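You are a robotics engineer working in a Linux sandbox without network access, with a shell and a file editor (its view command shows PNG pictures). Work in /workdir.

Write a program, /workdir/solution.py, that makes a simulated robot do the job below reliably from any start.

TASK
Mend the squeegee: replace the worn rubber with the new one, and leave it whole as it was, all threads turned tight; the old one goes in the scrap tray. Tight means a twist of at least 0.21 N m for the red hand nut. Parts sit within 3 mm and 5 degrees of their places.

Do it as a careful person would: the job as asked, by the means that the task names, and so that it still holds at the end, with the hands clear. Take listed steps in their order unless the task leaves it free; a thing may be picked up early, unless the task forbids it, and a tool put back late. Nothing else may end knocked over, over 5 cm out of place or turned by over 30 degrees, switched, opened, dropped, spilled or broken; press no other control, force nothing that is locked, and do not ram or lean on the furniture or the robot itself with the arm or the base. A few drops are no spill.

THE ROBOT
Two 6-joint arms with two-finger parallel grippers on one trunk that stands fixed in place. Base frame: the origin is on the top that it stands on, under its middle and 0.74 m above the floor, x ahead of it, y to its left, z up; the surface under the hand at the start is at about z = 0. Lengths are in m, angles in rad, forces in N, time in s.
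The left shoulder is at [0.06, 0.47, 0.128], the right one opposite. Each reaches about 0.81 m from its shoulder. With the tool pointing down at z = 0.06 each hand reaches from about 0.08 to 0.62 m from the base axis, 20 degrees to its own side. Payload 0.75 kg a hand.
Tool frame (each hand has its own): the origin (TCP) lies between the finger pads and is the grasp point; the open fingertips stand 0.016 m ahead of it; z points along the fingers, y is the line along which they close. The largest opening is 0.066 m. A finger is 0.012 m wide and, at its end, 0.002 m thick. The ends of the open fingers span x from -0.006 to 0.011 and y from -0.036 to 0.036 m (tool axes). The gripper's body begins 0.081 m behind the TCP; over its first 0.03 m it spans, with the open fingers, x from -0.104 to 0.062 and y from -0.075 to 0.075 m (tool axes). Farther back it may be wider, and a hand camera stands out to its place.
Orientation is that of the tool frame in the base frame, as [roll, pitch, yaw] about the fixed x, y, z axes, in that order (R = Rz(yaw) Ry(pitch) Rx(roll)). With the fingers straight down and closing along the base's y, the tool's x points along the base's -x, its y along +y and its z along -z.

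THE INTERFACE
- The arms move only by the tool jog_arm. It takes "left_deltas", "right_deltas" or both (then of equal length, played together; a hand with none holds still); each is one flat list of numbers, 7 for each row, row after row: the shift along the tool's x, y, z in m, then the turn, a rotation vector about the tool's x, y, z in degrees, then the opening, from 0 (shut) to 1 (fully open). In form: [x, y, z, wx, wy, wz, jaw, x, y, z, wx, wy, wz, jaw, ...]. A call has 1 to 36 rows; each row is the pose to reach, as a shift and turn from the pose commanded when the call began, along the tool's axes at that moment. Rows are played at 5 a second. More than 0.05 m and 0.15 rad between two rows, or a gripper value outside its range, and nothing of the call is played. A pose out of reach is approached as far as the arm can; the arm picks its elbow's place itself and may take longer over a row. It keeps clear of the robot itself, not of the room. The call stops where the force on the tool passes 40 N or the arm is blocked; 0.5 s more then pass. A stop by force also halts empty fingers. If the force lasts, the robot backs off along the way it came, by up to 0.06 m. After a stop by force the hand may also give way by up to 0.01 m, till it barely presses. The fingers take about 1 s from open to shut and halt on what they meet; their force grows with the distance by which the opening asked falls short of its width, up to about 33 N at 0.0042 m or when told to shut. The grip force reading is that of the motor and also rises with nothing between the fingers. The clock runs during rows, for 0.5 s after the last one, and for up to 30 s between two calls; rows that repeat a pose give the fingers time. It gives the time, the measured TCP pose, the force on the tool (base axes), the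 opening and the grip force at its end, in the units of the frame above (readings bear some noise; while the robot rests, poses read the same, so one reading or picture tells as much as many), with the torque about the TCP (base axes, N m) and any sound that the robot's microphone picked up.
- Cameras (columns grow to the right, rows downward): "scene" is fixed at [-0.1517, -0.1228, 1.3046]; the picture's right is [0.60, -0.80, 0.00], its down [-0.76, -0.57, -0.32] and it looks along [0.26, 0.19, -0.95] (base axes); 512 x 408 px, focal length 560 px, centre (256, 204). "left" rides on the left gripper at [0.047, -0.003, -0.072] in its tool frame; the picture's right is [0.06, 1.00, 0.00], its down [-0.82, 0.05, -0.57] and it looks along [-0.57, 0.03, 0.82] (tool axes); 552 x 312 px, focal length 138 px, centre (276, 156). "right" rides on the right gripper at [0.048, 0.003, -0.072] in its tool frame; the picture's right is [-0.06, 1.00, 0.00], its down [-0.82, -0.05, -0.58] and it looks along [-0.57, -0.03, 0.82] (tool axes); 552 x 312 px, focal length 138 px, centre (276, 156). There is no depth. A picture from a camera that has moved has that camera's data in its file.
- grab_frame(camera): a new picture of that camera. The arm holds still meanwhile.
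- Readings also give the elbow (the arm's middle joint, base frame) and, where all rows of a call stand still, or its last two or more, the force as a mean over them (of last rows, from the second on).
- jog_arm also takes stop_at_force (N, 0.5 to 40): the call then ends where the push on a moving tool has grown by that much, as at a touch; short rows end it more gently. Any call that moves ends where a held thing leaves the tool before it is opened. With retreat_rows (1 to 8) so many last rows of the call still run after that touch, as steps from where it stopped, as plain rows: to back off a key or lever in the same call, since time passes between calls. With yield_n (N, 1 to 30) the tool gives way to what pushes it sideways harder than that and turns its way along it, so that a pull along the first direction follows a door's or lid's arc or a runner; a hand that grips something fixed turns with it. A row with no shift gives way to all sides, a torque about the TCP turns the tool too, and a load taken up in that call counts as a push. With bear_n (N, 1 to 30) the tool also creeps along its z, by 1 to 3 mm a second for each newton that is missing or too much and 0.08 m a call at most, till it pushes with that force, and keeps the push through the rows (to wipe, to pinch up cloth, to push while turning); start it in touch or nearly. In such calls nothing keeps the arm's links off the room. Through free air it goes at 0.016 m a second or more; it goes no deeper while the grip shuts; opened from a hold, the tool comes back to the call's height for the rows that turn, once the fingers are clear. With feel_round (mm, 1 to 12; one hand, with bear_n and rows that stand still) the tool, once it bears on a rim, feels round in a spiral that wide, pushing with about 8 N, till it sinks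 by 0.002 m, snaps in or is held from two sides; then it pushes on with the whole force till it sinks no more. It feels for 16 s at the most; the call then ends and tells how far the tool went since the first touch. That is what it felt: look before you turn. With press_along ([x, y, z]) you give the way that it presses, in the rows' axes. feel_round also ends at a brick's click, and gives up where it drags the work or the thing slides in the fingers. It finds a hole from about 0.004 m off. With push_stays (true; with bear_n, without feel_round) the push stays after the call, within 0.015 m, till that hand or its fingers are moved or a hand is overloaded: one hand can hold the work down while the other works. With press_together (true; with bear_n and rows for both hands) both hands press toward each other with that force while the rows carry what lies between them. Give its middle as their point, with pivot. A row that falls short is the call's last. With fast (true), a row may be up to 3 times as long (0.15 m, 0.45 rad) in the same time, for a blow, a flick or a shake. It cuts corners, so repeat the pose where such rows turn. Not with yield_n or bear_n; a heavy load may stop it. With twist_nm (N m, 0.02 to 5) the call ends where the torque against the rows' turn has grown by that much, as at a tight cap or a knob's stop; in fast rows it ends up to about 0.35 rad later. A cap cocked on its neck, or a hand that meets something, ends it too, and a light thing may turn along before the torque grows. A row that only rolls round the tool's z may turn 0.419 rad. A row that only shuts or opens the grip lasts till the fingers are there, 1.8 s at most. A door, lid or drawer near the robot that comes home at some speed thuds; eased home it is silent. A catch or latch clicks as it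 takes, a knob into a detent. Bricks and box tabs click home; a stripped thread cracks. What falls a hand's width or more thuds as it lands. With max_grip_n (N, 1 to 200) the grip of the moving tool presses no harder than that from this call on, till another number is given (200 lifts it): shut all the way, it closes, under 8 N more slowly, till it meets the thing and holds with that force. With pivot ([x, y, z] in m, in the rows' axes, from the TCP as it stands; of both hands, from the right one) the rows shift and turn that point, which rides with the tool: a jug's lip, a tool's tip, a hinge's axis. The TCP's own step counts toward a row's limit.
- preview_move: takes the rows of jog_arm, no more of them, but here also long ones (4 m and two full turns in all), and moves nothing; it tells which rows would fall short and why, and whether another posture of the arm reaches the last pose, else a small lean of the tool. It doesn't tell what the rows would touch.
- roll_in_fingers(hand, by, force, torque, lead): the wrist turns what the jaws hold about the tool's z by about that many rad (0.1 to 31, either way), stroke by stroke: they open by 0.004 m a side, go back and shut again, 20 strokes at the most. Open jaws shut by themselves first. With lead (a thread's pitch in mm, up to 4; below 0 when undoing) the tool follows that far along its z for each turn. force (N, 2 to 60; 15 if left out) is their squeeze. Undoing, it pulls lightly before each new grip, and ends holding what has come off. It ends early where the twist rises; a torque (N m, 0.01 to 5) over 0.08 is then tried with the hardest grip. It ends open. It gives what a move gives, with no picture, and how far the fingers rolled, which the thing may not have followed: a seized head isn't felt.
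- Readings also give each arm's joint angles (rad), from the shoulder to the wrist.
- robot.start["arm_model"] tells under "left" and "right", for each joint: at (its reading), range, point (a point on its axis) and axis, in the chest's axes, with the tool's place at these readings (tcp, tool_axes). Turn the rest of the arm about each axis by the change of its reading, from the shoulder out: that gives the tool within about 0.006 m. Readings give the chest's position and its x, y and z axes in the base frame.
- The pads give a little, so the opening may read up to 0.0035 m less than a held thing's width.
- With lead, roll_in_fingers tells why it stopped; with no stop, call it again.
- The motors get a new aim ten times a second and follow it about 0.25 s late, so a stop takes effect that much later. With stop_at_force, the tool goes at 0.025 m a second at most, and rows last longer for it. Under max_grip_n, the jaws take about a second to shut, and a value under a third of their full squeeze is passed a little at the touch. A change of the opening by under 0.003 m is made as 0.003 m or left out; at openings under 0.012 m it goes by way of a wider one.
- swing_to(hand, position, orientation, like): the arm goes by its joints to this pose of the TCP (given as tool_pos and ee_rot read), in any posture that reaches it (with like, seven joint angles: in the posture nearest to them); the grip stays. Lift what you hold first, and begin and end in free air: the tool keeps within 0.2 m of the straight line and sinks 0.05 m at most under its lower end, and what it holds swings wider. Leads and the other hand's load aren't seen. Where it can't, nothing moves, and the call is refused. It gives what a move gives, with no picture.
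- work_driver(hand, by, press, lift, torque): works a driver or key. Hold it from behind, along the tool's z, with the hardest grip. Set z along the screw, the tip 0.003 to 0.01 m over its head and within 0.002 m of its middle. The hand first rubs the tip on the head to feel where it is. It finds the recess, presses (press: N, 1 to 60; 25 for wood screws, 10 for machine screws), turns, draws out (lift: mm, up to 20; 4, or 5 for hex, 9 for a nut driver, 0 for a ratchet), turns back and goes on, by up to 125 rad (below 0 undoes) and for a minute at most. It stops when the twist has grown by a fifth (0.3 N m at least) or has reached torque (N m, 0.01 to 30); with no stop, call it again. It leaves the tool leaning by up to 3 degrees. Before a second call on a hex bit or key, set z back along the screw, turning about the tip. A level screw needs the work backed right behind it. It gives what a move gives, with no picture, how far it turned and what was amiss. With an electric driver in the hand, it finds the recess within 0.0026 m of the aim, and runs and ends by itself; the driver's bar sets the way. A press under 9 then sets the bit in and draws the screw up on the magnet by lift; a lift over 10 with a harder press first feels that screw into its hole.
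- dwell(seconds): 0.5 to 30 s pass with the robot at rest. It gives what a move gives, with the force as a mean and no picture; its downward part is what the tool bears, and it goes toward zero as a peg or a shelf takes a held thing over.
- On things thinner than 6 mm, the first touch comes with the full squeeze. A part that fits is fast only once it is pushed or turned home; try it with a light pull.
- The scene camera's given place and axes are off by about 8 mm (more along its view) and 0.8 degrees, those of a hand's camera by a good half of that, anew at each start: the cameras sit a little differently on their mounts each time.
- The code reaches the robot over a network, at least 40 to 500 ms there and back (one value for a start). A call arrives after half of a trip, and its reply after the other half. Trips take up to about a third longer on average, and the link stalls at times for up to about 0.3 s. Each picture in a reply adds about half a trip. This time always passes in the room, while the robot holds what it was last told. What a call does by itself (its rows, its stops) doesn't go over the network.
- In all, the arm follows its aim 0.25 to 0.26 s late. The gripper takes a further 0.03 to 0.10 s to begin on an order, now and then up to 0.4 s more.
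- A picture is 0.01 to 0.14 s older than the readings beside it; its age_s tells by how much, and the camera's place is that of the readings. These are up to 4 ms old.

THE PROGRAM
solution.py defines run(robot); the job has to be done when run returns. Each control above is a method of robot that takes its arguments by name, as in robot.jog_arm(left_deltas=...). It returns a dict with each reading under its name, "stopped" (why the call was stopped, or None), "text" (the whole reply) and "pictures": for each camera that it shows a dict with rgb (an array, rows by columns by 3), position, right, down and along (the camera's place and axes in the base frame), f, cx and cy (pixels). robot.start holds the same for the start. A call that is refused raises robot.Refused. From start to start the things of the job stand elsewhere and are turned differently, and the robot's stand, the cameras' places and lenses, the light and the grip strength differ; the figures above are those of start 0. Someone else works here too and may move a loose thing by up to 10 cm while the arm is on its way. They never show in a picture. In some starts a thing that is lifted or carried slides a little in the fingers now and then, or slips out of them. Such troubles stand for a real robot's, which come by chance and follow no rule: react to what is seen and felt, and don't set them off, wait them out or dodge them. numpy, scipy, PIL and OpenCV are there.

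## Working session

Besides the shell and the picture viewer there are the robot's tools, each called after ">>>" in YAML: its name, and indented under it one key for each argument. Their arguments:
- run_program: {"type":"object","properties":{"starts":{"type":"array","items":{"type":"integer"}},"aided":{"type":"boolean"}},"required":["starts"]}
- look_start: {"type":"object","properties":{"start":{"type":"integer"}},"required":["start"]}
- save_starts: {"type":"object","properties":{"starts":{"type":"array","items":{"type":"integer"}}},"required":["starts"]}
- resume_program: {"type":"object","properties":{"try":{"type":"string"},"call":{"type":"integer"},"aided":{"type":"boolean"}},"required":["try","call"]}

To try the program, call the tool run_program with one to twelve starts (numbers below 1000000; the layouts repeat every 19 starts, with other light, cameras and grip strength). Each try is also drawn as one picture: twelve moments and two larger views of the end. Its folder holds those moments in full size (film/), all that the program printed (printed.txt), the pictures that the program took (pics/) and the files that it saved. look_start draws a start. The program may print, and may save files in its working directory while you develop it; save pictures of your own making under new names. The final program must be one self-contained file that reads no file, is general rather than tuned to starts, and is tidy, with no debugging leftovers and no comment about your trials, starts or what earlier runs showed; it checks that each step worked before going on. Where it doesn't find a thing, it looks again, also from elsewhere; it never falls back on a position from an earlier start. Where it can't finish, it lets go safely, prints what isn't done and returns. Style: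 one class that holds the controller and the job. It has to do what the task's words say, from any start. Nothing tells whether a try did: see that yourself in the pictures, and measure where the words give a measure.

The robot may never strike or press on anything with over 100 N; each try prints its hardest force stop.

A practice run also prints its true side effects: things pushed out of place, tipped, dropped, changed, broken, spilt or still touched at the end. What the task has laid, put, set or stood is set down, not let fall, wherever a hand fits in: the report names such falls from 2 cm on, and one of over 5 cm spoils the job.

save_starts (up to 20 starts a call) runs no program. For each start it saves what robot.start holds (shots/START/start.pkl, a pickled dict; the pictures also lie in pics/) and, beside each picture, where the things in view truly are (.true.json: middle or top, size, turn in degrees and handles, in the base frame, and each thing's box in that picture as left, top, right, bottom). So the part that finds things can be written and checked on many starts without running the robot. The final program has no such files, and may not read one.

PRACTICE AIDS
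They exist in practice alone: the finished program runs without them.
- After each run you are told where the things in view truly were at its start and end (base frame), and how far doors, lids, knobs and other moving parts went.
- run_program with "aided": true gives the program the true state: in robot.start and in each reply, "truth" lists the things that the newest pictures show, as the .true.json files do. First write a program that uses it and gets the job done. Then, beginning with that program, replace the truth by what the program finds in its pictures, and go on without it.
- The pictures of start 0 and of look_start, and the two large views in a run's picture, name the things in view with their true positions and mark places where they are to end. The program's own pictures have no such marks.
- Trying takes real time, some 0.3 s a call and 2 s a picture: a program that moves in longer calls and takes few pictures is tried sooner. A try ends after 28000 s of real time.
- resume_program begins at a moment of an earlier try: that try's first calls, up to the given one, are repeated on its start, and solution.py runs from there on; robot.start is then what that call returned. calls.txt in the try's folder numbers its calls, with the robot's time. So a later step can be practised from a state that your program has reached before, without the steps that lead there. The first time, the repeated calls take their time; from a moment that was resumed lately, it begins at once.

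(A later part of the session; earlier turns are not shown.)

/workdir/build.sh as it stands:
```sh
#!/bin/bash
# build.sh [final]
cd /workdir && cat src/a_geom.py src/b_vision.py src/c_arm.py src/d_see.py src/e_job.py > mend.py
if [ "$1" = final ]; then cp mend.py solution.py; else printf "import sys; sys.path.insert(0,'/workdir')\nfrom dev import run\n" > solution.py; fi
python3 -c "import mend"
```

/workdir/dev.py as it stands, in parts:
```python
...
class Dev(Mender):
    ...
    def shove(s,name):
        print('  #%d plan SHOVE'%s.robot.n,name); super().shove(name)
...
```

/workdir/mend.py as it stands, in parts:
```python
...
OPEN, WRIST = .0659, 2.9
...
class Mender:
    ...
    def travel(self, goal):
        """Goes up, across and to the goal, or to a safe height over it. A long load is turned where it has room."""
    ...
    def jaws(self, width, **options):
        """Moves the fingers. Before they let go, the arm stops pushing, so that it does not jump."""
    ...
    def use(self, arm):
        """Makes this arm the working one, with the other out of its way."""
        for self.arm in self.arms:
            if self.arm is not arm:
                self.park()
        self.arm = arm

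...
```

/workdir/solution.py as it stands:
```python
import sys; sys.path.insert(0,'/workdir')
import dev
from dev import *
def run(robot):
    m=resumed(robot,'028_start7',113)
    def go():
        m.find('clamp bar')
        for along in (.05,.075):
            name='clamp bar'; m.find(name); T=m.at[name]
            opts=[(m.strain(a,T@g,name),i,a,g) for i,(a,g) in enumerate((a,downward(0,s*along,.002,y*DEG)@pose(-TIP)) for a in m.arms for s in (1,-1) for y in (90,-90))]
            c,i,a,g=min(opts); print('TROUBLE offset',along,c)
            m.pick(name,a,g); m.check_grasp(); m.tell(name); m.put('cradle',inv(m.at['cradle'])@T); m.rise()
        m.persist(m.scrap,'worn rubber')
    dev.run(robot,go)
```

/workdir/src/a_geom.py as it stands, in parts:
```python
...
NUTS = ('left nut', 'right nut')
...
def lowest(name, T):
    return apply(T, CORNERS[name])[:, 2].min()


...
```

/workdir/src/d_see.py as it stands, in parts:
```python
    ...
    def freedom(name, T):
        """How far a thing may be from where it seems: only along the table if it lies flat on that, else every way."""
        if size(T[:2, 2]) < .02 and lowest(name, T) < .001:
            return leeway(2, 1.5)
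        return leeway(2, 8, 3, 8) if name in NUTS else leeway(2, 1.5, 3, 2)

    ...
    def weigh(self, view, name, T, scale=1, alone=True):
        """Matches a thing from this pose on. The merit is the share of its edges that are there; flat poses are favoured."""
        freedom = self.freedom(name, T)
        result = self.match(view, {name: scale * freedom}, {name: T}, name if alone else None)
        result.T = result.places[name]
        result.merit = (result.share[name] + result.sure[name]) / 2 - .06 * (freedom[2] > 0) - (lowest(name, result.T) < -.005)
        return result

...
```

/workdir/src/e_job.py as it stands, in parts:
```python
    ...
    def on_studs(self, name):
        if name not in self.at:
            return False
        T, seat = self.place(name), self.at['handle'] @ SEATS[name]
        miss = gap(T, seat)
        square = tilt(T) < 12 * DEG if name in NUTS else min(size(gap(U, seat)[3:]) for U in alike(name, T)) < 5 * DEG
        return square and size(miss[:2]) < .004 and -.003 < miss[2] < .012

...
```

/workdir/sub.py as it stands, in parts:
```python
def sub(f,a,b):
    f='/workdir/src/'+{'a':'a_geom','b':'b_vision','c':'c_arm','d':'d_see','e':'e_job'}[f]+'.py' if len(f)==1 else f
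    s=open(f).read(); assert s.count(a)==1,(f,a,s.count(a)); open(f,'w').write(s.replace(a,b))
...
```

```bash
cd /workdir && head -c 28000 src/e_job.py
```

```text
    # Planning

    def room(self, points, name):
        """How far these points keep, seen from above, from the robot's posts and from all things but the named one."""
        gaps = [size(points[:, :2] - centre).min() - radius for centre, radius in POSTS]
        for other, T in [*self.at.items(), *self.booked.items()]:
            if other not in (name, self.held):
                local = apply(inv(T), points)[:, :2]
                gaps.append(size(local - np.clip(local, *BOUNDS[other][:, :2])).min())
        return min(gaps)

    def free_spot(self, name, arms):
        """The handiest place on the bare table that these arms reach."""
        here, (low, high) = self.place(name), BOUNDS[name]
        footprint = np.array(list(product(np.linspace(low[0], high[0], 3), np.linspace(low[1], high[1], 11), [0])))
        spots = []
        for x, y in product(np.arange(.06, FAR, .02), np.arange(-.44, .45, .02)):
            if all(.2 < size((x, y) - arm.foot) < .54 for arm in arms):
                for yaw in [0] if name in NUTS else np.radians([0, 30, -30, 60, -60, 90]):
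                    points = apply(flat(x, y, 0, yaw), footprint)
                    room = self.room(points, name)
                    if room > .008 and points[:, 0].max() < FAR:
                        cramped = 2 * max(0, .085 - room) + 3 * max(0, .055 - room) + 20 * max(0, .028 - room) + 3 * max(0, .16 - np.hypot(x, y))
                        spots.append((size((x, y) - here[:2, 3]) + .1 * abs(yaw) + cramped, x, y, 0, yaw))
        if not spots:
            raise RuntimeError(f'the table has no room for the {name}')
        return flat(*min(spots)[1:])

    def stopovers(self, name, goal):
        """Places on the table by way of which a thing may get to its goal; a nut as near to upright as may be."""
        spots = [self.free_spot(name, arms) for arms in ([self.nearest_arm(goal[:3, 3])], self.arms)]
        for angle, spot in product((0, 20, 90, 180) if name in NUTS else (0,), spots):
            yield tipped(name, spot, angle * DEG, heading(spot))

    def strain(self, arm, T, name, shut=False):
        """How awkward a tool pose at a thing is for an arm; endless where it cannot be taken up."""
        points = apply(T, skin(0 if shut else self.opening(name)))
        if tilt(T) < 122 * DEG or abs(T[2, 1]) > .65 or points[:, 2].min() < -.001:
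            return np.inf
        body = points[skin(OPEN)[:, 2] < -.08]
        room = min(min(size(body[:, :2] - centre).min() - radius for centre, radius in POSTS),
                   (FAR + .06 + .6 * body[:, 2] - body[:, 0]).min())
        ring = np.array([(0, 0, 0)] + [(r * np.cos(a), r * np.sin(a), 0) for r in (.003, .008) for a in np.arange(5) * 72 * DEG])
        tops = self.tops((points + ring[:, None]).reshape(-1, 3), name).reshape(len(ring), -1)
        clear = (points[:, 2] - tops).min(1)
        if room < -.018 or clear[0] < -.002:
            return np.inf
        try:
            angles = self.posture(arm, T)
            self.posture(arm, lifted(T, max(0, CRUISE - T[2, 3])))
        except RuntimeError:
            return np.inf
        cramped = 300 * max(0, .0015 - clear[0]) + .8 * (clear[1:6].min() < -.003) + .3 * (clear[6:].min() < -.003)
        return (.1 * abs(angles[5]) + 20 * max(0, abs(angles[5]) - 2.8) + 4 * max(0, 1 - angles[2])
                + 4 * max(0, .5 - angles[4]) + 40 * max(0, .03 - room) + 2 * size(T[:2, 2]) + cramped)

    def grasps(self, name):
        """Tool poses at which the fingers would hold a thing, each with what speaks against it, the best first."""
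        T, options = self.at[name], []
        if name in NUTS:
            base = flat(*middle(name, T), np.arctan2(T[1, 2], T[0, 2]) if size(T[:2, 2]) > .1 else heading(T))
            for yaw, lean, depth in product(range(0, 360, 45), (0, 12, -12, 24, -24, 35, -35, 44, -44, -52), (5.3, 3, 1)):
                tool = base @ downward(0, 0, 0, yaw * DEG, lean * DEG) @ pose(-TIP + (TIP[0] * (lean == 0), 0, depth * MM))
                if abs(tool[:3, 1] @ T[:3, 2]) < .2:
                    options.append((abs(lean) / 30 + (5.3 - depth) / 5, tool))
        else:
            for yaw, lean, along, tips in product((90, -90), (0, 12, -12, 24, -24, -36), (0, 25, -25, 50, -50, 75, -75), (2, 5)):
                place = (MARKS[name][1][0], along * MM, (tips + abs(lean) / 9) * MM)
                tool = T @ downward(*place, yaw * DEG, lean * DEG) @ pose(-TIP)
                options.append((abs(lean) / 15 + abs(along) / 20 + (tips - 2) / 3, tool))
        options = [(cost + 1.5 * sum(size(gap(tool, bad) * (1, 1, 1, .05, .05, .05)) < .012 for bad in self.failed), tool)
                   for cost, tool in options]
        return sorted(options, key=lambda option: option[0])

    def plan(self, name, goal):
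        """The arm and the grasp (the tool's pose in the thing's frame) that serve best at both ends, if any does."""
        best, ends = (np.inf, None, None), alike(name, goal)
        for (cost, tool), arm in product(self.grasps(name), self.arms):
            if cost > best[0] - .3:
                break
            grasp = inv(self.at[name]) @ tool
            tools = [T @ grasp for T in ends if (T @ grasp)[2, 2] < (-.9 if goal[2, 3] > .019 else -.55)]
            cost += self.strain(arm, tool, name) if tools else np.inf
            if cost < best[0]:
                cost += min(self.strain(arm, T, name) for T in tools if abs(T[2, 1]) < min(abs(U[2, 1]) for U in tools) + .05)
                best = min(best, (cost, arm, grasp), key=lambda option: option[0])
        return best[1:]

    # Handling

    def height(self, name):
        """How far a part is above its place on the handle."""
        return (inv(self.at['handle'] @ SEATS[name]) @ self.place(name))[2, 3]

    def on_studs(self, name):
        if name not in self.at:
            return False
        T, seat = self.place(name), self.at['handle'] @ SEATS[name]
        miss = gap(T, seat)
        square = tilt(T) < 12 * DEG if name in NUTS else min(size(gap(U, seat)[3:]) for U in alike(name, T)) < 5 * DEG
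        return square and size(miss[:2]) < .004 and -.003 < miss[2] < .012

    def in_tray(self, name):
        corners = apply(inv(self.at['tray']) @ self.at[name], CORNERS[name])
        return (abs(corners) < BOUNDS['tray'][1] + (.002, .002, .006)).all()

    def opening(self, name):
        return min(OPEN, np.ptp(BOUNDS[name][:, 0]) + .014)

    def close_on(self, name):
        self.jaws(0, max_grip_n=200)
        if not self.grips(name):
            self.jaws(self.opening(name))
            raise RuntimeError(f'the fingers missed the {name}')
        self.gripped = name

    def take(self, name):
        """Lifts what the fingers have closed on; from on top of the squeegee in short steps, watching that this stays down."""
        start, bottom = self.tool(), lowest(name, self.at[name])
        over = size(gap(self.at[name], self.at['handle'])[:2]) < .1 and bottom > .015
        self.at[name], self.held, seen = inv(start) @ self.at[name], name, 0
        for height in np.arange(.009, STUD_TOP + .017 - bottom, .01) if over else ():
            self.step(lifted(start, height - .005))
            self.step(lifted(start, height))
            result = self.match(self.snap(), {'handle': leeway(1, .5, 3, 2)})
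            seen = max(seen, result.share['handle'])
            if result.places['handle'][2, 3] > .003 or result.share['handle'] < seen - .45:
                self.sink(start)
                self.release()
                raise RuntimeError(f'the {name} sticks on the studs')
        self.rise()

    def release(self):
        name, T = self.held, self.place(self.held)
        self.at[name], self.held = T, None
        self.jaws(self.opening(name) - .006)

    def pick(self, name, arm, grasp):
        """Takes a thing up. Tells False where it is no longer there."""
        self.use(arm)
        self.travel(self.at[name] @ grasp)
        self.jaws(OPEN)
        if not self.still_there(name):
            return False
        self.jaws(self.opening(name))
        self.settle(lifted(self.at[name] @ grasp, .022), .0015)
        if not self.still_there(name):
            return False
        self.failed.append(self.at[name] @ grasp)
        short = self.sink(self.at[name] @ grasp, stride=.005)
        if short > .004:
            raise RuntimeError(f'the fingers met something beside the {name}')
        self.look()
        if short < .001:
            self.settle(self.at[name] @ grasp, .0012)
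        self.close_on(name)
        self.still_there(name)
        self.take(name)
        self.failed.clear()
        return True

    def still_there(self, name):
        seated = self.on_studs(name)
        result = self.look({name: leeway(2, 1) if seated else self.freedom(name, self.at[name])})
        return result.share[name] > .4 if seated else result.sure[name] > .45

    def shove(self, name):
        """Pushes a long part some way along its length, out from between things that leave the fingers no room."""
        T, options = self.at[name], []
        for arm, way, yaw in product(self.arms, (1, -1), (90, -90)):
            start, end = (apply(T, np.array([MARKS[name][1][0], -way * y, .002])) for y in (.118, .04))
            tools = [downward(*point[:2], max(point[2], .002), heading(T) + yaw * DEG) @ pose(-TIP) for point in (start, end)]
            ahead = apply(T, np.array([(x, way * y, .003) for x in BOUNDS[name][:, 0] for y in np.arange(.1, .18, .005)]))
            blocked = np.mean(self.tops(ahead, name) > ahead[:, 2]) + (ahead[:, 0].max() > FAR + .02)
            blocked += any(size(ahead[:, :2] - centre).min() < radius for centre, radius in POSTS)
            options.append((sum(self.strain(arm, tool, name, True) for tool in tools) + 10 * blocked, arm, tools))
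        cost, arm, (start, end) = min(options, key=lambda option: option[0])
        if name in NUTS or self.on_studs(name) or cost == np.inf:
            raise RuntimeError(f'the {name} is out of reach')
        self.use(arm)
        self.travel(start)
        self.jaws(0)
        self.look()
        self.settle(lifted(start, .02), .002)
        if self.sink(start, stride=.005) < .004:
            for share in np.linspace(0, 1, 9)[1:]:
                self.step(nudged(start, gap(end, start) * share))
        self.lost[name], self.failed = self.at.pop(name), []
        self.rise()

    def fetch(self, name, goal):
        """Takes a thing up so that it can be put at the goal; by way of the table if it must change hands or be turned over."""
        for _ in range(8):
            if not self.on_studs(name):
                self.find(name)
            for spot in chain([goal], self.stopovers(name, goal)):
                arm, grasp = self.plan(name, spot)
                if arm:
                    break
            if not arm or (len(self.failed) > 1 and name not in NUTS and not self.on_studs(name)):
                self.shove(name)
            elif not self.pick(name, arm, grasp):
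                self.lost[name] = self.at.pop(name)
            elif spot is goal:
                return
            else:
                self.lay(spot)
        raise RuntimeError(f'the {name} cannot be got hold of')

    def check_grasp(self):
        """Sees how the held thing sits in the fingers now."""
        name, view, results = self.held, self.snap(), []
        for scale in (1, 1, 2, 3):
            results.append(self.match(view, {name: SLIDE * scale}))
            best = max(results, key=lambda result: result.sure[name] + result.share[name])
            if best.sure[name] > .9 - .1 * len(results):
                break
        if best.sure[name] + best.share[name] < 1:
            raise RuntimeError(f'the {name} cannot be made out in the fingers')
        self.adopt(best)
        return best

    def handiest(self, poses):
        """Of these poses for the held thing, the one that suits the arm best."""
        grasp = inv(self.at[self.held])
        return min(poses, key=lambda T: self.strain(self.arm, T @ grasp, self.held) + 5 * abs((T @ grasp)[2, 1]))

    def put(self, base, seat, rim=0.0):
        """Sets the held thing down at a seat on the base, past studs or walls whose rim is this far above that seat."""
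        name = self.held
        seat = inv(self.at[base]) @ self.handiest(alike(name, self.at[base] @ seat))

        def goal():
            return self.at[base] @ seat @ inv(self.at[name])

        for k in range(7):
            self.travel(goal()) if k == 0 else self.step(lifted(goal(), rim + .012))
            if self.check_grasp().share[base] < .5 and base == 'tray':
                raise RuntimeError('the tray is not where it was')
            aside = flat(np.cos(2.4 * k) * MM, np.sin(2.4 * k) * MM, 0) if k > 1 else np.eye(4)
            self.settle(lifted(goal(), rim + .007), .0015)
            self.check_grasp()
            self.settle(lifted(aside @ goal(), rim + .004), .0008 if base == 'handle' else .002)
            if rim > .008:
                if self.sink(lifted(aside @ goal(), rim - .004)) > .002 or self.sink(lifted(goal(), .003), stride=.004) > .002:
                    continue
            if self.sink(aside @ goal(), depth=.003 * (base == 'handle')) < (.002 if base == 'handle' else .004):
                break
            if base == 'cradle':
                raise RuntimeError(f'something lies under the {name}')
        else:
            raise RuntimeError(f'the {name} does not go into its place')
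        self.release()
        T, seat = self.at[name], self.at[base] @ seat
        self.at[name] = flat(*T[:2, 3], seat[2, 3], heading(T)) if tilt(seat) < 25 * DEG else T

    def lay(self, spot):
        self.put('cradle', inv(self.at['cradle']) @ spot)
        self.rise()

    # The nuts

    def clasp(self, nut, wrist):
        """Winds the wrist to this angle with the fingers open, and grips a nut on its stud squarely."""
        if size(gap(self.tool(), self.at[nut])[:2]) > .01 or self.tool()[2, 3] > CRUISE - .01:
            self.use(self.nearest_arm(self.at[nut][:3, 3]))
            self.travel(self.facing(self.at[nut][:3, 3], CRUISE))
        self.jaws(self.opening(nut))
        self.roll(wrist)
        self.see_nut(nut)
        goal = downward(*self.at[nut][:3, 3] + (0, 0, .018), heading(self.tool()))
        if self.tool()[2, 3] > goal[2, 3] + .008:
            self.settle(lifted(goal, .015), .0015)
            self.sink(goal, stride=.005)
            self.see_nut(nut)
            goal[:3, 3] = self.at[nut][:3, 3] + (0, 0, .018)
        self.settle(goal)
        self.close_on(nut)

    def see_nut(self, nut):
        if self.look({nut: leeway(1, z=1.5)}).share[nut] < .4 or not self.on_studs(nut):
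            self.lost[nut] = self.at.pop(nut)
            raise RuntimeError(f'the {nut} is not on its stud')
        return self.height(nut)

    def unscrew(self, nut):
        """Turns a nut till it is through its thread and lifts it off."""
        to_go = THREAD - self.height(nut) + PITCH / 3
        for _ in range(14):
            self.clasp(nut, -WRIST)
            to_go += PITCH * self.roll(WRIST, PITCH) / (2 * np.pi)
            if self.see_nut(nut) > THREAD - (.0015 if to_go < 0 else .00025):
                return self.take(nut)
        raise RuntimeError(f'the {nut} does not come off')

    def screw(self, nut):
        """Runs a nut down its stud and tightens it."""
        drags = [.15]
        for _ in range(16):
            self.clasp(nut, WRIST)
            height = self.height(nut)
            if height > THREAD - .002:
                self.sink(self.tool(), depth=.003, stride=.0015)
            pace = .4 if height > 2 * PITCH else .1
            for wrist in (-WRIST,) if pace > .1 else (0, -WRIST):
                self.roll(wrist, PITCH, pace, twist_nm=.15)
                if self.now['stopped'] or self.reading('moment')[2] > np.median(drags) + .2:
                    twist = self.tighten(np.median(drags))
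                    if twist > 1.2 * TIGHT:
                        self.jaws(self.opening(nut))
                        if self.see_nut(nut) < .0015:
                            return
                        self.unscrew(nut)
                        raise RuntimeError(f'the {nut} jammed above the bar')
                else:
                    drags.append(self.reading('moment')[2])
        raise RuntimeError(f'the {nut} does not get tight')

    def tighten(self, drag):
        """Turns on in small steps while the twist grows. Gives the twist reached, beyond the wrist's own drag."""
        twists = [0]
        while twists[-1] < 1.7 * TIGHT and len(twists) < 16 and self.joints()[5] > -WRIST - .05:
            self.roll(self.joints()[5] - .05)
            twists.append(self.reading('moment')[2] - drag)
        return max(twists)

    # The job

    def survey(self):
        """Tunes each hand on the squeegee, and then puts the frame where both of them have it."""
        self.at = {}
        for arm in self.arms:
            self.use(arm)
            self.calibrate()
            self.find_squeegee()
        back = nudged(np.eye(4), -np.r_[self.error[30:32], 0, 0, 0, self.error[32]], self.anchor)
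        self.at = {name: back @ T for name, T in self.at.items()}
        self.error[30:] = 0

    def make_room(self):
        for name in ('new rubber', 'tray'):
            self.find(name)
        self.booked['clamp bar'] = self.free_spot('clamp bar', [self.nearest_arm(self.at['handle'][:3, 3])])

    def take_off(self, name):
        """Takes a nut or the bar off the studs and sets it aside."""
        self.booked.pop(name, None)
        if not self.on_studs(name):
            self.find(name)
            if lowest(name, self.at[name]) < .002 and self.room(apply(self.at[name], CORNERS[name]), name) > .03:
                return
        spot = self.free_spot(name, [self.nearest_arm(self.at[name][:3, 3])])
        if name in NUTS and self.on_studs(name):
            self.unscrew(name)
        else:
            self.fetch(name, spot)
        self.lay(spot)

    def scrap(self, name):
        """Lays a thing in the tray, and sees that it is in there."""
        seat = flat(-MARKS[name][1][0], 0, TRAY_FLOOR)
        self.find('tray')
        if not self.on_studs(name):
            self.find(name)
            if self.in_tray(name) and (self.failed or not self.plan(name, self.at['tray'] @ seat)[0]):
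                return
        self.fetch(name, self.at['tray'] @ seat)
        self.put('tray', seat, BOUNDS['tray'][1, 2] - TRAY_FLOOR)
        self.find('tray')
        self.find(name)
        if not self.in_tray(name):
            raise RuntimeError(f'the {name} is not in the tray')

    def put_on(self, name):
        """Puts a part on the studs; a nut is then screwed tight."""
        if name in self.lost:
            self.find(name)
        if not self.on_studs(name):
            seat = lifted(SEATS[name], THREAD - .0003) if name in NUTS else SEATS[name]
            self.fetch(name, self.at['handle'] @ seat)
            self.put('handle', seat, STUD_TOP - seat[2, 3])
        if name in NUTS:
            self.screw(name)
        self.rise()
        result = self.look({name: leeway(1.5, 1, 1.5, 1)})
        if result.share[name] < .4 or not self.on_studs(name) or self.height(name) > .002:
            self.lost[name] = self.at.pop(name)
            raise RuntimeError(f'the {name} does not sit in its place')

    def let_go(self):
        """Gets the hand free and clear, setting down what it holds."""
        if self.held:
            name = self.held
            spot = self.free_spot(name, [self.arm])
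            ways = [tipped(name, spot, angle * DEG, heading(spot)) for angle in ((0, 90, 180) if name in NUTS else (0,))]
            goal = self.handiest([T for way in ways for T in alike(name, way)]) @ inv(self.at[name])
            self.travel(goal)
            self.sink(goal, depth=.01, stride=.003)
            self.release()
            self.lost[name] = self.at.pop(name)
        elif self.arm.jaw == 0:
            self.jaws(min(OPEN, self.reading('width') + .012))
        self.rise()

    def persist(self, step, *names):
        """Does a step, and begins it anew when it goes wrong. Tells whether it got done."""
        for _ in range(10):
            try:
                self.let_go()
                step(*names)
                return True
            except (RuntimeError, LookupError, ValueError, self.robot.Refused) as trouble:
                print(f'{step.__name__.replace("_", " ")} {" ".join(names)}: {trouble}')
        return False

    def withdraw(self):
        self.park()

    def mend(self):
        steps = [(self.survey,), (self.make_room,), *[(self.take_off, name) for name in (*NUTS, 'clamp bar')], (self.scrap, 'worn rubber'),
                 *[(self.put_on, name) for name in ('new rubber', 'clamp bar', *NUTS)]]
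        while steps and self.persist(*steps[0]):
            steps.pop(0)
        self.persist(self.withdraw)
        undone = [' '.join([step.__name__.replace('_', ' '), *names]) for step, *names in steps]
        print('Not done: ' + ', '.join(undone) + '.' if undone else 'The squeegee is mended.')


def run(robot):
    Mender(robot).mend()
```

```bash
cd /workdir && cat dev.py && cat sub.py && ls runs | tail -20
```

```text
import pickle, time, traceback, sys, os
import mend
from mend import *
np.set_printoptions(suppress=True,linewidth=200,precision=1)
TRUE={'new rubber':'new rubber','worn rubber':'worn rubber','clamp bar':'clamp bar','left nut':'red hand nut','right nut':'red hand nut','tray':'scrap tray','handle':'squeegee handle'}
def draw(view,e,sc=2):
    im=cv2.resize(view['rgb'].clip(0,255).astype(np.uint8)[:,:,::-1],None,fx=sc,fy=sc,interpolation=cv2.INTER_CUBIC)
    if e is not None:
        for u,g in zip(e['pixel'],e['good']): cv2.circle(im,tuple(((u*sc-.5)*8).astype(int)),10,(0,255,0) if g else (255,0,255),-1,cv2.LINE_AA,3)
    return im
def show(g): return '%s %s'%((g[:3]*1000).round(1),np.degrees(g[3:]).round(1))
CFG=dict(slip={},count={},most=2,rng=np.random.default_rng(0))
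class Proxy:
    def __init__(s,r): s.r=r; s.start=r.start; s.Refused=r.Refused; s.n=0; s.truth=None; s.trace=open('trace.txt','w',buffering=1)
    def jog_arm(s,**k):
        a='left' if 'left_deltas' in k else 'right'; d=np.array(k[a+'_deltas']); f=[]; fr=sys._getframe(2)
        s.n+=1; o=s.inject(a,d.reshape(-1,7)) or s.r.jog_arm(**k)
        while fr and len(f)<5:
            if fr.f_code.co_filename.endswith('mend.py') and fr.f_code.co_name not in('play','send'): f.append(fr.f_code.co_name)
            fr=fr.f_back
        lead=getattr(s,'m',None) and s.m.arm.lead*1000
        print('#%d t=%.1f %s %s rows %d %s %s jaw %.2f -> %s %s F%s M%s w%.1f q%s lead%s %s'%(s.n,o['t'],a[0],'<'.join(f[:3]),len(d)//7,(d[-7:-4]*1000).round(1),d[-4:-1].round(1),d[-1],np.array(o[a+'_tool_pos'])*1000,np.degrees(o[a+'_ee_rot']).round(1),o[a+'_ft_force'],o[a+'_moment'],o[a+'_width']*1000,o[a+'_joint angles'],lead,'REACH' if 'out of reach' in o['text'] else ''),file=s.trace)
        if o['stopped']: print('  #%d STOP'%s.n,o['stopped'][:110])
        for l in o['text'].split('\n'):
            if 'sound' in l or 'heard' in l or 'microph' in l: print('  #%d'%s.n,l)
        return o
    def inject(s,a,rows):
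        m=getattr(s,'m',None)
        if not(m and m.held and CFG['slip'].get(m.held,0)) or CFG['count'].get(m.held,0)>=CFG['most']: return None
        d=np.diff(np.vstack([np.zeros(7),rows]),axis=0); h=CFG['slip'][m.held]*(.002+1.5*size(d[:,:3])+.1*DEG*size(d[:,3:6]))
        hit=np.flatnonzero(CFG['rng'].random(len(h))<h)
        if not len(hit): return None
        i=hit[0]; CFG['count'][m.held]=CFG['count'].get(m.held,0)+1
        r=np.vstack([rows[:i+2],[rows[min(i+1,len(rows)-1)]]*3]); r[i:,6]=min(1,(m.reading('width')+.012)/OPEN)
        s.r.jog_arm(**{a+'_deltas':[float(v) for v in r.ravel()]}); s.n+=1
        o=dict(s.r.jog_arm(**{a+'_deltas':[0.]*7*3})); o['stopped']='INJECTED slip' if o[a+'_width']<.01 else None
        print('INJECT',m.held,'#%d'%s.n,'at',np.array(o[a+'_tool_pos'])*1000,'width',o[a+'_width'])
        return o
    def grab_frame(s,**k):
        s.n+=1; o=s.r.grab_frame(**k); s.truth=o.get('truth'); return o
class Dev(Mender):
    def __init__(s,robot):
        super().__init__(Proxy(robot)); s.k=0; s.log=[]; s.robot.m=s
    def state(s): return {k:v for k,v in s.__dict__.items() if k not in('robot','log')}
    def snap(s):
        v=super().snap(); s.k+=1; s.j=0; s.view=v
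        st=s.state(); st['now']={k:x for k,x in st['now'].items() if k not in('pictures','truth')}; st['view']=dict(v,rgb=v['rgb'].astype(np.uint8),blind=None); st['truth']=s.robot.truth; st['n']=s.robot.n
        st['arms']=[SimpleNamespace(**dict(a.__dict__,blind=None if a.blind is None else np.packbits(a.blind>.5))) for a in s.arms]; st['arm']=s.arms.index(s.arm); st['chest']=s.robot.start['chest position']
        pickle.dump(st,open('s%03d.pkl'%s.k,'wb'))
        return v
    def shove(s,name):
        print('  #%d plan SHOVE'%s.robot.n,name); super().shove(name)
    def match(s,view,loose,guesses=(),only=None):
        r=super().match(view,loose,guesses,only); s.j+=1
        if getattr(s,'quiet',0): return r
        who=sys._getframe(1).f_code.co_name; who=sys._getframe(2).f_code.co_name if who=='look' else who
        print('  #%d v%03d.%d %s %s %s'%(s.robot.n,s.k,s.j,s.arm.name[0],who,show(r.found['error']) if r.found else None),' '.join('%s %.2f/%.2f'%(n[:4]+n[-1],r.share[n],r.sure[n]) for n in r.share if r.share[n] or n in loose))
        return r
    def fit_mount(s,*a):
        r=super().fit_mount(*a); print('mount',r,(s.arm.mount[:3,3]*1000)); return r
    def sink(s,goal,*a,**k):
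        r=super().sink(goal,*a,**k); print('  #%d sink left %.1f'%(s.robot.n,r*1000),show(gap(s.tool(),goal)),s.reading('ft_force')); return r
    def tighten(s,drag):
        n=s.robot.n; r=super().tighten(drag); print('  #%d TIGHTEN drag %.2f twist %.2f last %.2f steps %d'%(s.robot.n,drag,r,s.reading('moment')[2]-drag,s.robot.n-n)); return r
    def see_nut(s,nut):
        r=super().see_nut(nut); print('    height %.1f'%(r*1000),s.reading('moment')[2]); return r
    def plan(s,name,goal):
        t=time.time(); a,g=super().plan(name,goal); W=a and s.at[name]@g
        print('  plan',name,'to',goal[:3,3]*1000,'tilt %.0f'%(tilt(goal)/DEG),a and '%s tip %s yaw %.0f lean %.0f'%(a.name,apply(g,TIP)*1000,heading(W)/DEG,np.arcsin(W[2,0])/DEG),'%.1fs'%(time.time()-t)); return a,g
    def identify(s,view,name,T):
        s.quiet=True; t=time.time(); r=super().identify(view,name,T); s.quiet=False
        print('  #%d v%03d %s identify %s merit %.2f (%.2f/%.2f) fits %d %.0fs'%(s.robot.n,s.k,s.arm.name[0],name,r.merit,r.share[name],r.sure[name],s.j,time.time()-t),s.versus(name,r.T)); return r
    def versus(s,name,T):
        c=apply(T,BOUNDS[name].mean(0)); tr=[t for t in s.robot.truth or [] if t['name']==TRUE[name] and 'centre' in t]
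        t=min(tr,key=lambda t:size(c-t['centre'])) if tr else None
        return '%s yaw %.0f tilt %.0f'%(c*1000,heading(T)/DEG,tilt(T)/DEG)+(' | true %s yaw %.0f tilt %.0f'%(np.array(t['centre'])*1000,t['yaw']+90,t['tilt']) if t else '')
    def find(s,name,*a):
        super().find(name,*a); s.tell(name)
    def check_grasp(s):
        G=s.at[s.held]; r=super().check_grasp(); d=gap(s.at[s.held],G)
        if size(d[:3])>.002 or size(d[3:])>.04: print('  #%d SLID'%s.robot.n,s.held,show(d))
        return r
    def tell(s,name):
        if name in s.at: print('  AT',name,s.versus(name,s.place(name)))
    def persist(s,step,*names):
        def wrapped(*n):
            print('#%d t=%.0f STEP'%(s.robot.n,s.now['t']),step.__name__,*n)
            try: step(*n)
            except Exception as e:
                print('  #%d t=%.0f FAIL'%(s.robot.n,s.now['t']),[f.name for f in traceback.extract_tb(e.__traceback__)][1:],'' if isinstance(e,RuntimeError) else traceback.format_exc()); s.quiet=False; raise
            for x in n: s.tell(x)
        wrapped.__name__='TROUBLE '+step.__name__
        return super().persist(wrapped,*names)
def run(robot,go=None):
    CFG['rng']=np.random.default_rng(int(abs(next(iter(robot.start['pictures'].values()))['rgb'].astype(float).sum()))+CFG.get('seed',0)); CFG['count']={}
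    out=sys.stdout; f=open('dev.txt','w',buffering=1); sys.stdout=f
    try: go() if go else Dev(robot).mend()
    finally:
        sys.stdout=out; f.close()
        for l in open('dev.txt'):
            if l.startswith(('TROUBLE','Not done','The sq')) and 'slipped' not in l: print(l.strip()[:110])
        print('injected',CFG['count'],'twists',[l.split()[5] for l in open('dev.txt') if 'TIGHTEN' in l],'slips',sum('slipped' in l for l in open('dev.txt')))

def resumed(robot,run,k):
    """Dev object as it was at snapshot k of that run; resume at its call n."""
    import replay
    m=replay.load(run,k); d=Dev.__new__(Dev); d.__dict__.update({a:b for a,b in m.__dict__.items() if a not in('snap','truth','n','chest')}); d.robot=Proxy(robot); d.robot.n=m.n; d.robot.m=d; d.log=[]
    return d
def sub(f,a,b):
    f='/workdir/src/'+{'a':'a_geom','b':'b_vision','c':'c_arm','d':'d_see','e':'e_job'}[f]+'.py' if len(f)==1 else f
    s=open(f).read(); assert s.count(a)==1,(f,a,s.count(a)); open(f,'w').write(s.replace(a,b))
def between(f,a,b,new):
    f='/workdir/src/'+{'a':'a_geom','b':'b_vision','c':'c_arm','d':'d_see','e':'e_job'}[f]+'.py' if len(f)==1 else f
    s=open(f).read(); assert s.count(a)==1,(f,a,s.count(a)); i=s.index(a); j=s.index(b,i+1) if b else len(s); open(f,'w').write(s[:i]+new+s[j:])
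023_start10
023_start11
023_start12
023_start13
023_start14
023_start15
023_start16
023_start17
023_start18
023_start7
023_start8
023_start9
024_start7
025_start14
026_start14
027_start8
028_start1
028_start7
029_start7
030_start7
```

```bash
cd /workdir && cp -r src tmp/src_v2 && python3 - <<'EOF'
from sub import *
sub('d', """        result.merit = (result.share[name] + result.sure[name]) / 2 - .06 * (freedom[2] > 0) - (lowest(name, result.T) < -.005)
""", """        sunk = max(0, -.004 - lowest(name, result.T))
        result.merit = (result.share[name] + result.sure[name]) / 2 - .06 * (freedom[2] > 0) - 50 * sunk
""")
sub('e', """        self.use(arm)
        self.travel(self.at[name] @ grasp)
        self.jaws(OPEN)
""", """        self.use(arm)
        self.failed.append(self.at[name] @ grasp)
        self.travel(self.at[name] @ grasp)
        self.jaws(OPEN)
""")
sub('e', """        self.failed.append(self.at[name] @ grasp)
        short =""", """        short =""")
sub('e', """        T, options = self.at[name], []
        for arm, way, yaw in product""", """        T, options = self.at[name], []
        for arm, way, yaw in product""")
sub('e', """        if name in NUTS or self.on_studs(name) or cost == np.inf:
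            raise""", """        if cost == np.inf:
            raise""")
sub('e', """            if not arm or (len(self.failed) > 1 and name not in NUTS and not self.on_studs(name)):
                self.shove(name)
            elif not""", """            if (not arm or len(self.failed) > 1) and name not in NUTS and not self.on_studs(name):
                self.shove(name)
            elif not arm:
                raise RuntimeError(f'the {name} is out of reach')
            elif not""")
EOF
./build.sh && cat solution.py
```

```text
import sys; sys.path.insert(0,'/workdir')
from dev import run
```

>>> run_program:
  starts: [0,1,7,8,14,3]
  aided: true

```text
start 0: the program ran to its end; ended at 1119 s after 619 calls; force stops 0; side effects: none; picture: runs/031_start0/film.png
truly, at the start (base frame, m): new rubber middle [0.221, -0.138, 0.005], turned -168.0 degrees; clamp bar middle [0.23, 0.1, 0.035], turned -90.0 degrees; red hand nut middle [0.23, 0.155, 0.049], turned -90.0 degrees; red hand nut middle [0.23, 0.045, 0.049], turned -90.0 degrees; worn rubber middle [0.218, 0.1, 0.025], turned -90.0 degrees; scrap tray top [0.238, 0.424, 0.004], turned -93.0 degrees; squeegee handle middle [0.26, 0.1, 0.032], turned -90.0 degrees; scrap tray middle [0.238, 0.424, 0.015], turned -93.0 degrees; leaflet middle [0.571, 0.057, 0.133], turned -86.0 degrees
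truly, at the end (base frame, m): new rubber middle [0.219, 0.1, 0.024], turned -90.0 degrees; clamp bar middle [0.231, 0.098, 0.035], turned 90.0 degrees; red hand nut middle [0.231, 0.154, 0.049], turned 1.0 degrees; red hand nut middle [0.231, 0.044, 0.049], turned -44.0 degrees; worn rubber middle [0.238, 0.424, 0.009], turned -93.0 degrees; scrap tray top [0.239, 0.424, 0.004], turned -93.0 degrees; scrap tray middle [0.239, 0.424, 0.015], turned -93.0 degrees; squeegee handle middle [0.261, 0.099, 0.032], turned -90.0 degrees; yellow ink tub middle [0.65, -0.49, 0.04], turned -110.0 degrees
The squeegee is mended.
injected {} twists ['0.41', '0.56'] slips 0

start 1: the program ran to its end; ended at 1224 s after 673 calls; force stops 0; side effects: none; picture: runs/031_start1/film.png
truly, at the start (base frame, m): new rubber middle [0.157, -0.292, 0.005], turned -34.0 degrees; clamp bar middle [0.23, -0.05, 0.035], turned -90.0 degrees; red hand nut middle [0.23, 0.005, 0.049], turned -90.0 degrees; red hand nut middle [0.23, -0.105, 0.049], turned -90.0 degrees; worn rubber middle [0.218, -0.05, 0.025], turned -90.0 degrees; scrap tray top [0.243, 0.225, 0.004], turned -84.0 degrees; squeegee handle middle [0.26, -0.05, 0.032], turned -90.0 degrees; leaflet middle [0.508, -0.135, 0.133], turned -100.0 degrees; scrap tray middle [0.243, 0.225, 0.015], turned -84.0 degrees; blue ink tub middle [0.68, -0.51, 0.04], turned -78.0 degrees
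truly, at the end (base frame, m): new rubber middle [0.219, -0.048, 0.024], turned -91.0 degrees; clamp bar middle [0.231, -0.05, 0.035], turned -91.0 degrees; red hand nut middle [0.231, 0.006, 0.049], turned -145.0 degrees; red hand nut middle [0.229, -0.104, 0.049], turned 98.0 degrees; worn rubber middle [0.243, 0.222, 0.009], turned -85.0 degrees; scrap tray top [0.244, 0.223, 0.004], turned -84.0 degrees; scrap tray middle [0.244, 0.223, 0.015], turned -84.0 degrees; leaflet middle [0.508, -0.135, 0.133], turned -100.0 degrees; squeegee handle middle [0.26, -0.049, 0.032], turned -91.0 degrees
The squeegee is mended.
injected {} twists ['0.37', '0.38'] slips 0

start 7: the program ran to its end; ended at 976 s after 623 calls; force stops 0; side effects: none; picture: runs/031_start7/film.png
truly, at the start (base frame, m): new rubber middle [0.174, -0.112, 0.005], turned -84.0 degrees; clamp bar middle [0.28, -0.1, 0.035], turned -90.0 degrees; red hand nut middle [0.28, -0.045, 0.049], turned -90.0 degrees; red hand nut middle [0.28, -0.155, 0.049], turned -90.0 degrees; worn rubber middle [0.268, -0.1, 0.025], turned -90.0 degrees; scrap tray top [0.198, 0.174, 0.004], turned -95.0 degrees; squeegee handle middle [0.31, -0.1, 0.032], turned -90.0 degrees; leaflet middle [0.511, -0.057, 0.133], turned -100.0 degrees; scrap tray middle [0.198, 0.174, 0.015], turned -95.0 degrees
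truly, at the end (base frame, m): new rubber middle [0.268, -0.101, 0.024], turned -91.0 degrees; clamp bar middle [0.281, -0.1, 0.035], turned -90.0 degrees; red hand nut middle [0.281, -0.045, 0.049], turned 129.0 degrees; red hand nut middle [0.28, -0.155, 0.049], turned 70.0 degrees; worn rubber middle [0.197, 0.174, 0.009], turned 85.0 degrees; scrap tray top [0.198, 0.174, 0.004], turned -95.0 degrees; scrap tray middle [0.198, 0.174, 0.015], turned -95.0 degrees; squeegee handle middle [0.31, -0.101, 0.032], turned -91.0 degrees; leaflet middle [0.511, -0.057, 0.133], turned -100.0 degrees
The squeegee is mended.
injected {} twists ['0.42', '0.49'] slips 0

start 8: the program ran to its end; ended at 1389 s after 701 calls; force stops 0; side effects: none; picture: runs/031_start8/film.png
truly, at the start (base frame, m): new rubber middle [0.331, -0.478, 0.005], turned 129.0 degrees; clamp bar middle [0.28, -0.1, 0.035], turned -90.0 degrees; red hand nut middle [0.28, -0.045, 0.049], turned -90.0 degrees; red hand nut middle [0.28, -0.155, 0.049], turned -90.0 degrees; worn rubber middle [0.268, -0.1, 0.025], turned -90.0 degrees; scrap tray top [0.376, 0.221, 0.004], turned -96.0 degrees; squeegee handle middle [0.31, -0.1, 0.032], turned -90.0 degrees; leaflet middle [0.601, -0.238, 0.133], turned -109.0 degrees; scrap tray middle [0.376, 0.221, 0.015], turned -96.0 degrees; blue ink tub middle [0.73, -0.56, 0.04], turned -78.0 degrees
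truly, at the end (base frame, m): new rubber middle [0.269, -0.098, 0.024], turned -91.0 degrees; clamp bar middle [0.28, -0.098, 0.035], turned -91.0 degrees; red hand nut middle [0.281, -0.044, 0.049], turned -5.0 degrees; red hand nut middle [0.279, -0.154, 0.049], turned 99.0 degrees; worn rubber middle [0.378, 0.223, 0.009], turned 84.0 degrees; scrap tray top [0.376, 0.221, 0.004], turned -96.0 degrees; scrap tray middle [0.376, 0.221, 0.015], turned -96.0 degrees; squeegee handle middle [0.31, -0.1, 0.032], turned -91.0 degrees; leaflet middle [0.601, -0.238, 0.133], turned -109.0 degrees
The squeegee is mended.
injected {} twists ['0.42', '0.37'] slips 0

start 14: the program ran to its end; ended at 1131 s after 673 calls; force stops 0; side effects: none; picture: runs/031_start14/film.png
truly, at the start (base frame, m): new rubber middle [0.069, -0.261, 0.005], turned -152.0 degrees; clamp bar middle [0.28, -0.1, 0.035], turned -90.0 degrees; red hand nut middle [0.28, -0.045, 0.049], turned -90.0 degrees; red hand nut middle [0.28, -0.155, 0.049], turned -90.0 degrees; worn rubber middle [0.268, -0.1, 0.025], turned -90.0 degrees; scrap tray top [0.329, 0.204, 0.004], turned -95.0 degrees; squeegee handle middle [0.31, -0.1, 0.032], turned -90.0 degrees; leaflet middle [0.529, -0.081, 0.133], turned -94.0 degrees; scrap tray middle [0.329, 0.204, 0.015], turned -95.0 degrees
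truly, at the end (base frame, m): new rubber middle [0.269, -0.1, 0.024], turned -90.0 degrees; clamp bar middle [0.281, -0.101, 0.035], turned -91.0 degrees; red hand nut middle [0.281, -0.045, 0.049], turned 73.0 degrees; red hand nut middle [0.28, -0.155, 0.049], turned 79.0 degrees; worn rubber middle [0.329, 0.205, 0.009], turned 85.0 degrees; scrap tray top [0.329, 0.204, 0.004], turned -95.0 degrees; scrap tray middle [0.329, 0.204, 0.015], turned -95.0 degrees; squeegee handle middle [0.31, -0.101, 0.032], turned -91.0 degrees; leaflet middle [0.529, -0.081, 0.133], turned -94.0 degrees
The squeegee is mended.
injected {} twists ['0.41', '0.37'] slips 0

start 3: the program ran to its end; ended at 962 s after 623 calls; force stops 0; side effects: none; picture: runs/031_start3/film.png
truly, at the start (base frame, m): new rubber middle [0.13, -0.181, 0.005], turned 111.0 degrees; clamp bar middle [0.23, -0.05, 0.035], turned -90.0 degrees; red hand nut middle [0.23, 0.005, 0.049], turned -90.0 degrees; red hand nut middle [0.23, -0.105, 0.049], turned -90.0 degrees; worn rubber middle [0.218, -0.05, 0.025], turned -90.0 degrees; scrap tray top [0.212, 0.279, 0.004], turned -104.0 degrees; squeegee handle middle [0.26, -0.05, 0.032], turned -90.0 degrees; leaflet middle [0.532, -0.008, 0.133], turned -87.0 degrees; scrap tray middle [0.212, 0.279, 0.015], turned -104.0 degrees
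truly, at the end (base frame, m): new rubber middle [0.219, -0.049, 0.024], turned -90.0 degrees; clamp bar middle [0.231, -0.049, 0.035], turned -91.0 degrees; red hand nut middle [0.231, 0.006, 0.049], turned -141.0 degrees; red hand nut middle [0.23, -0.104, 0.049], turned 95.0 degrees; worn rubber middle [0.212, 0.278, 0.009], turned -105.0 degrees; scrap tray middle [0.213, 0.278, 0.015], turned -105.0 degrees; squeegee handle middle [0.26, -0.05, 0.032], turned -91.0 degrees
The squeegee is mended.
injected {} twists ['0.37', '0.49'] slips 0
```

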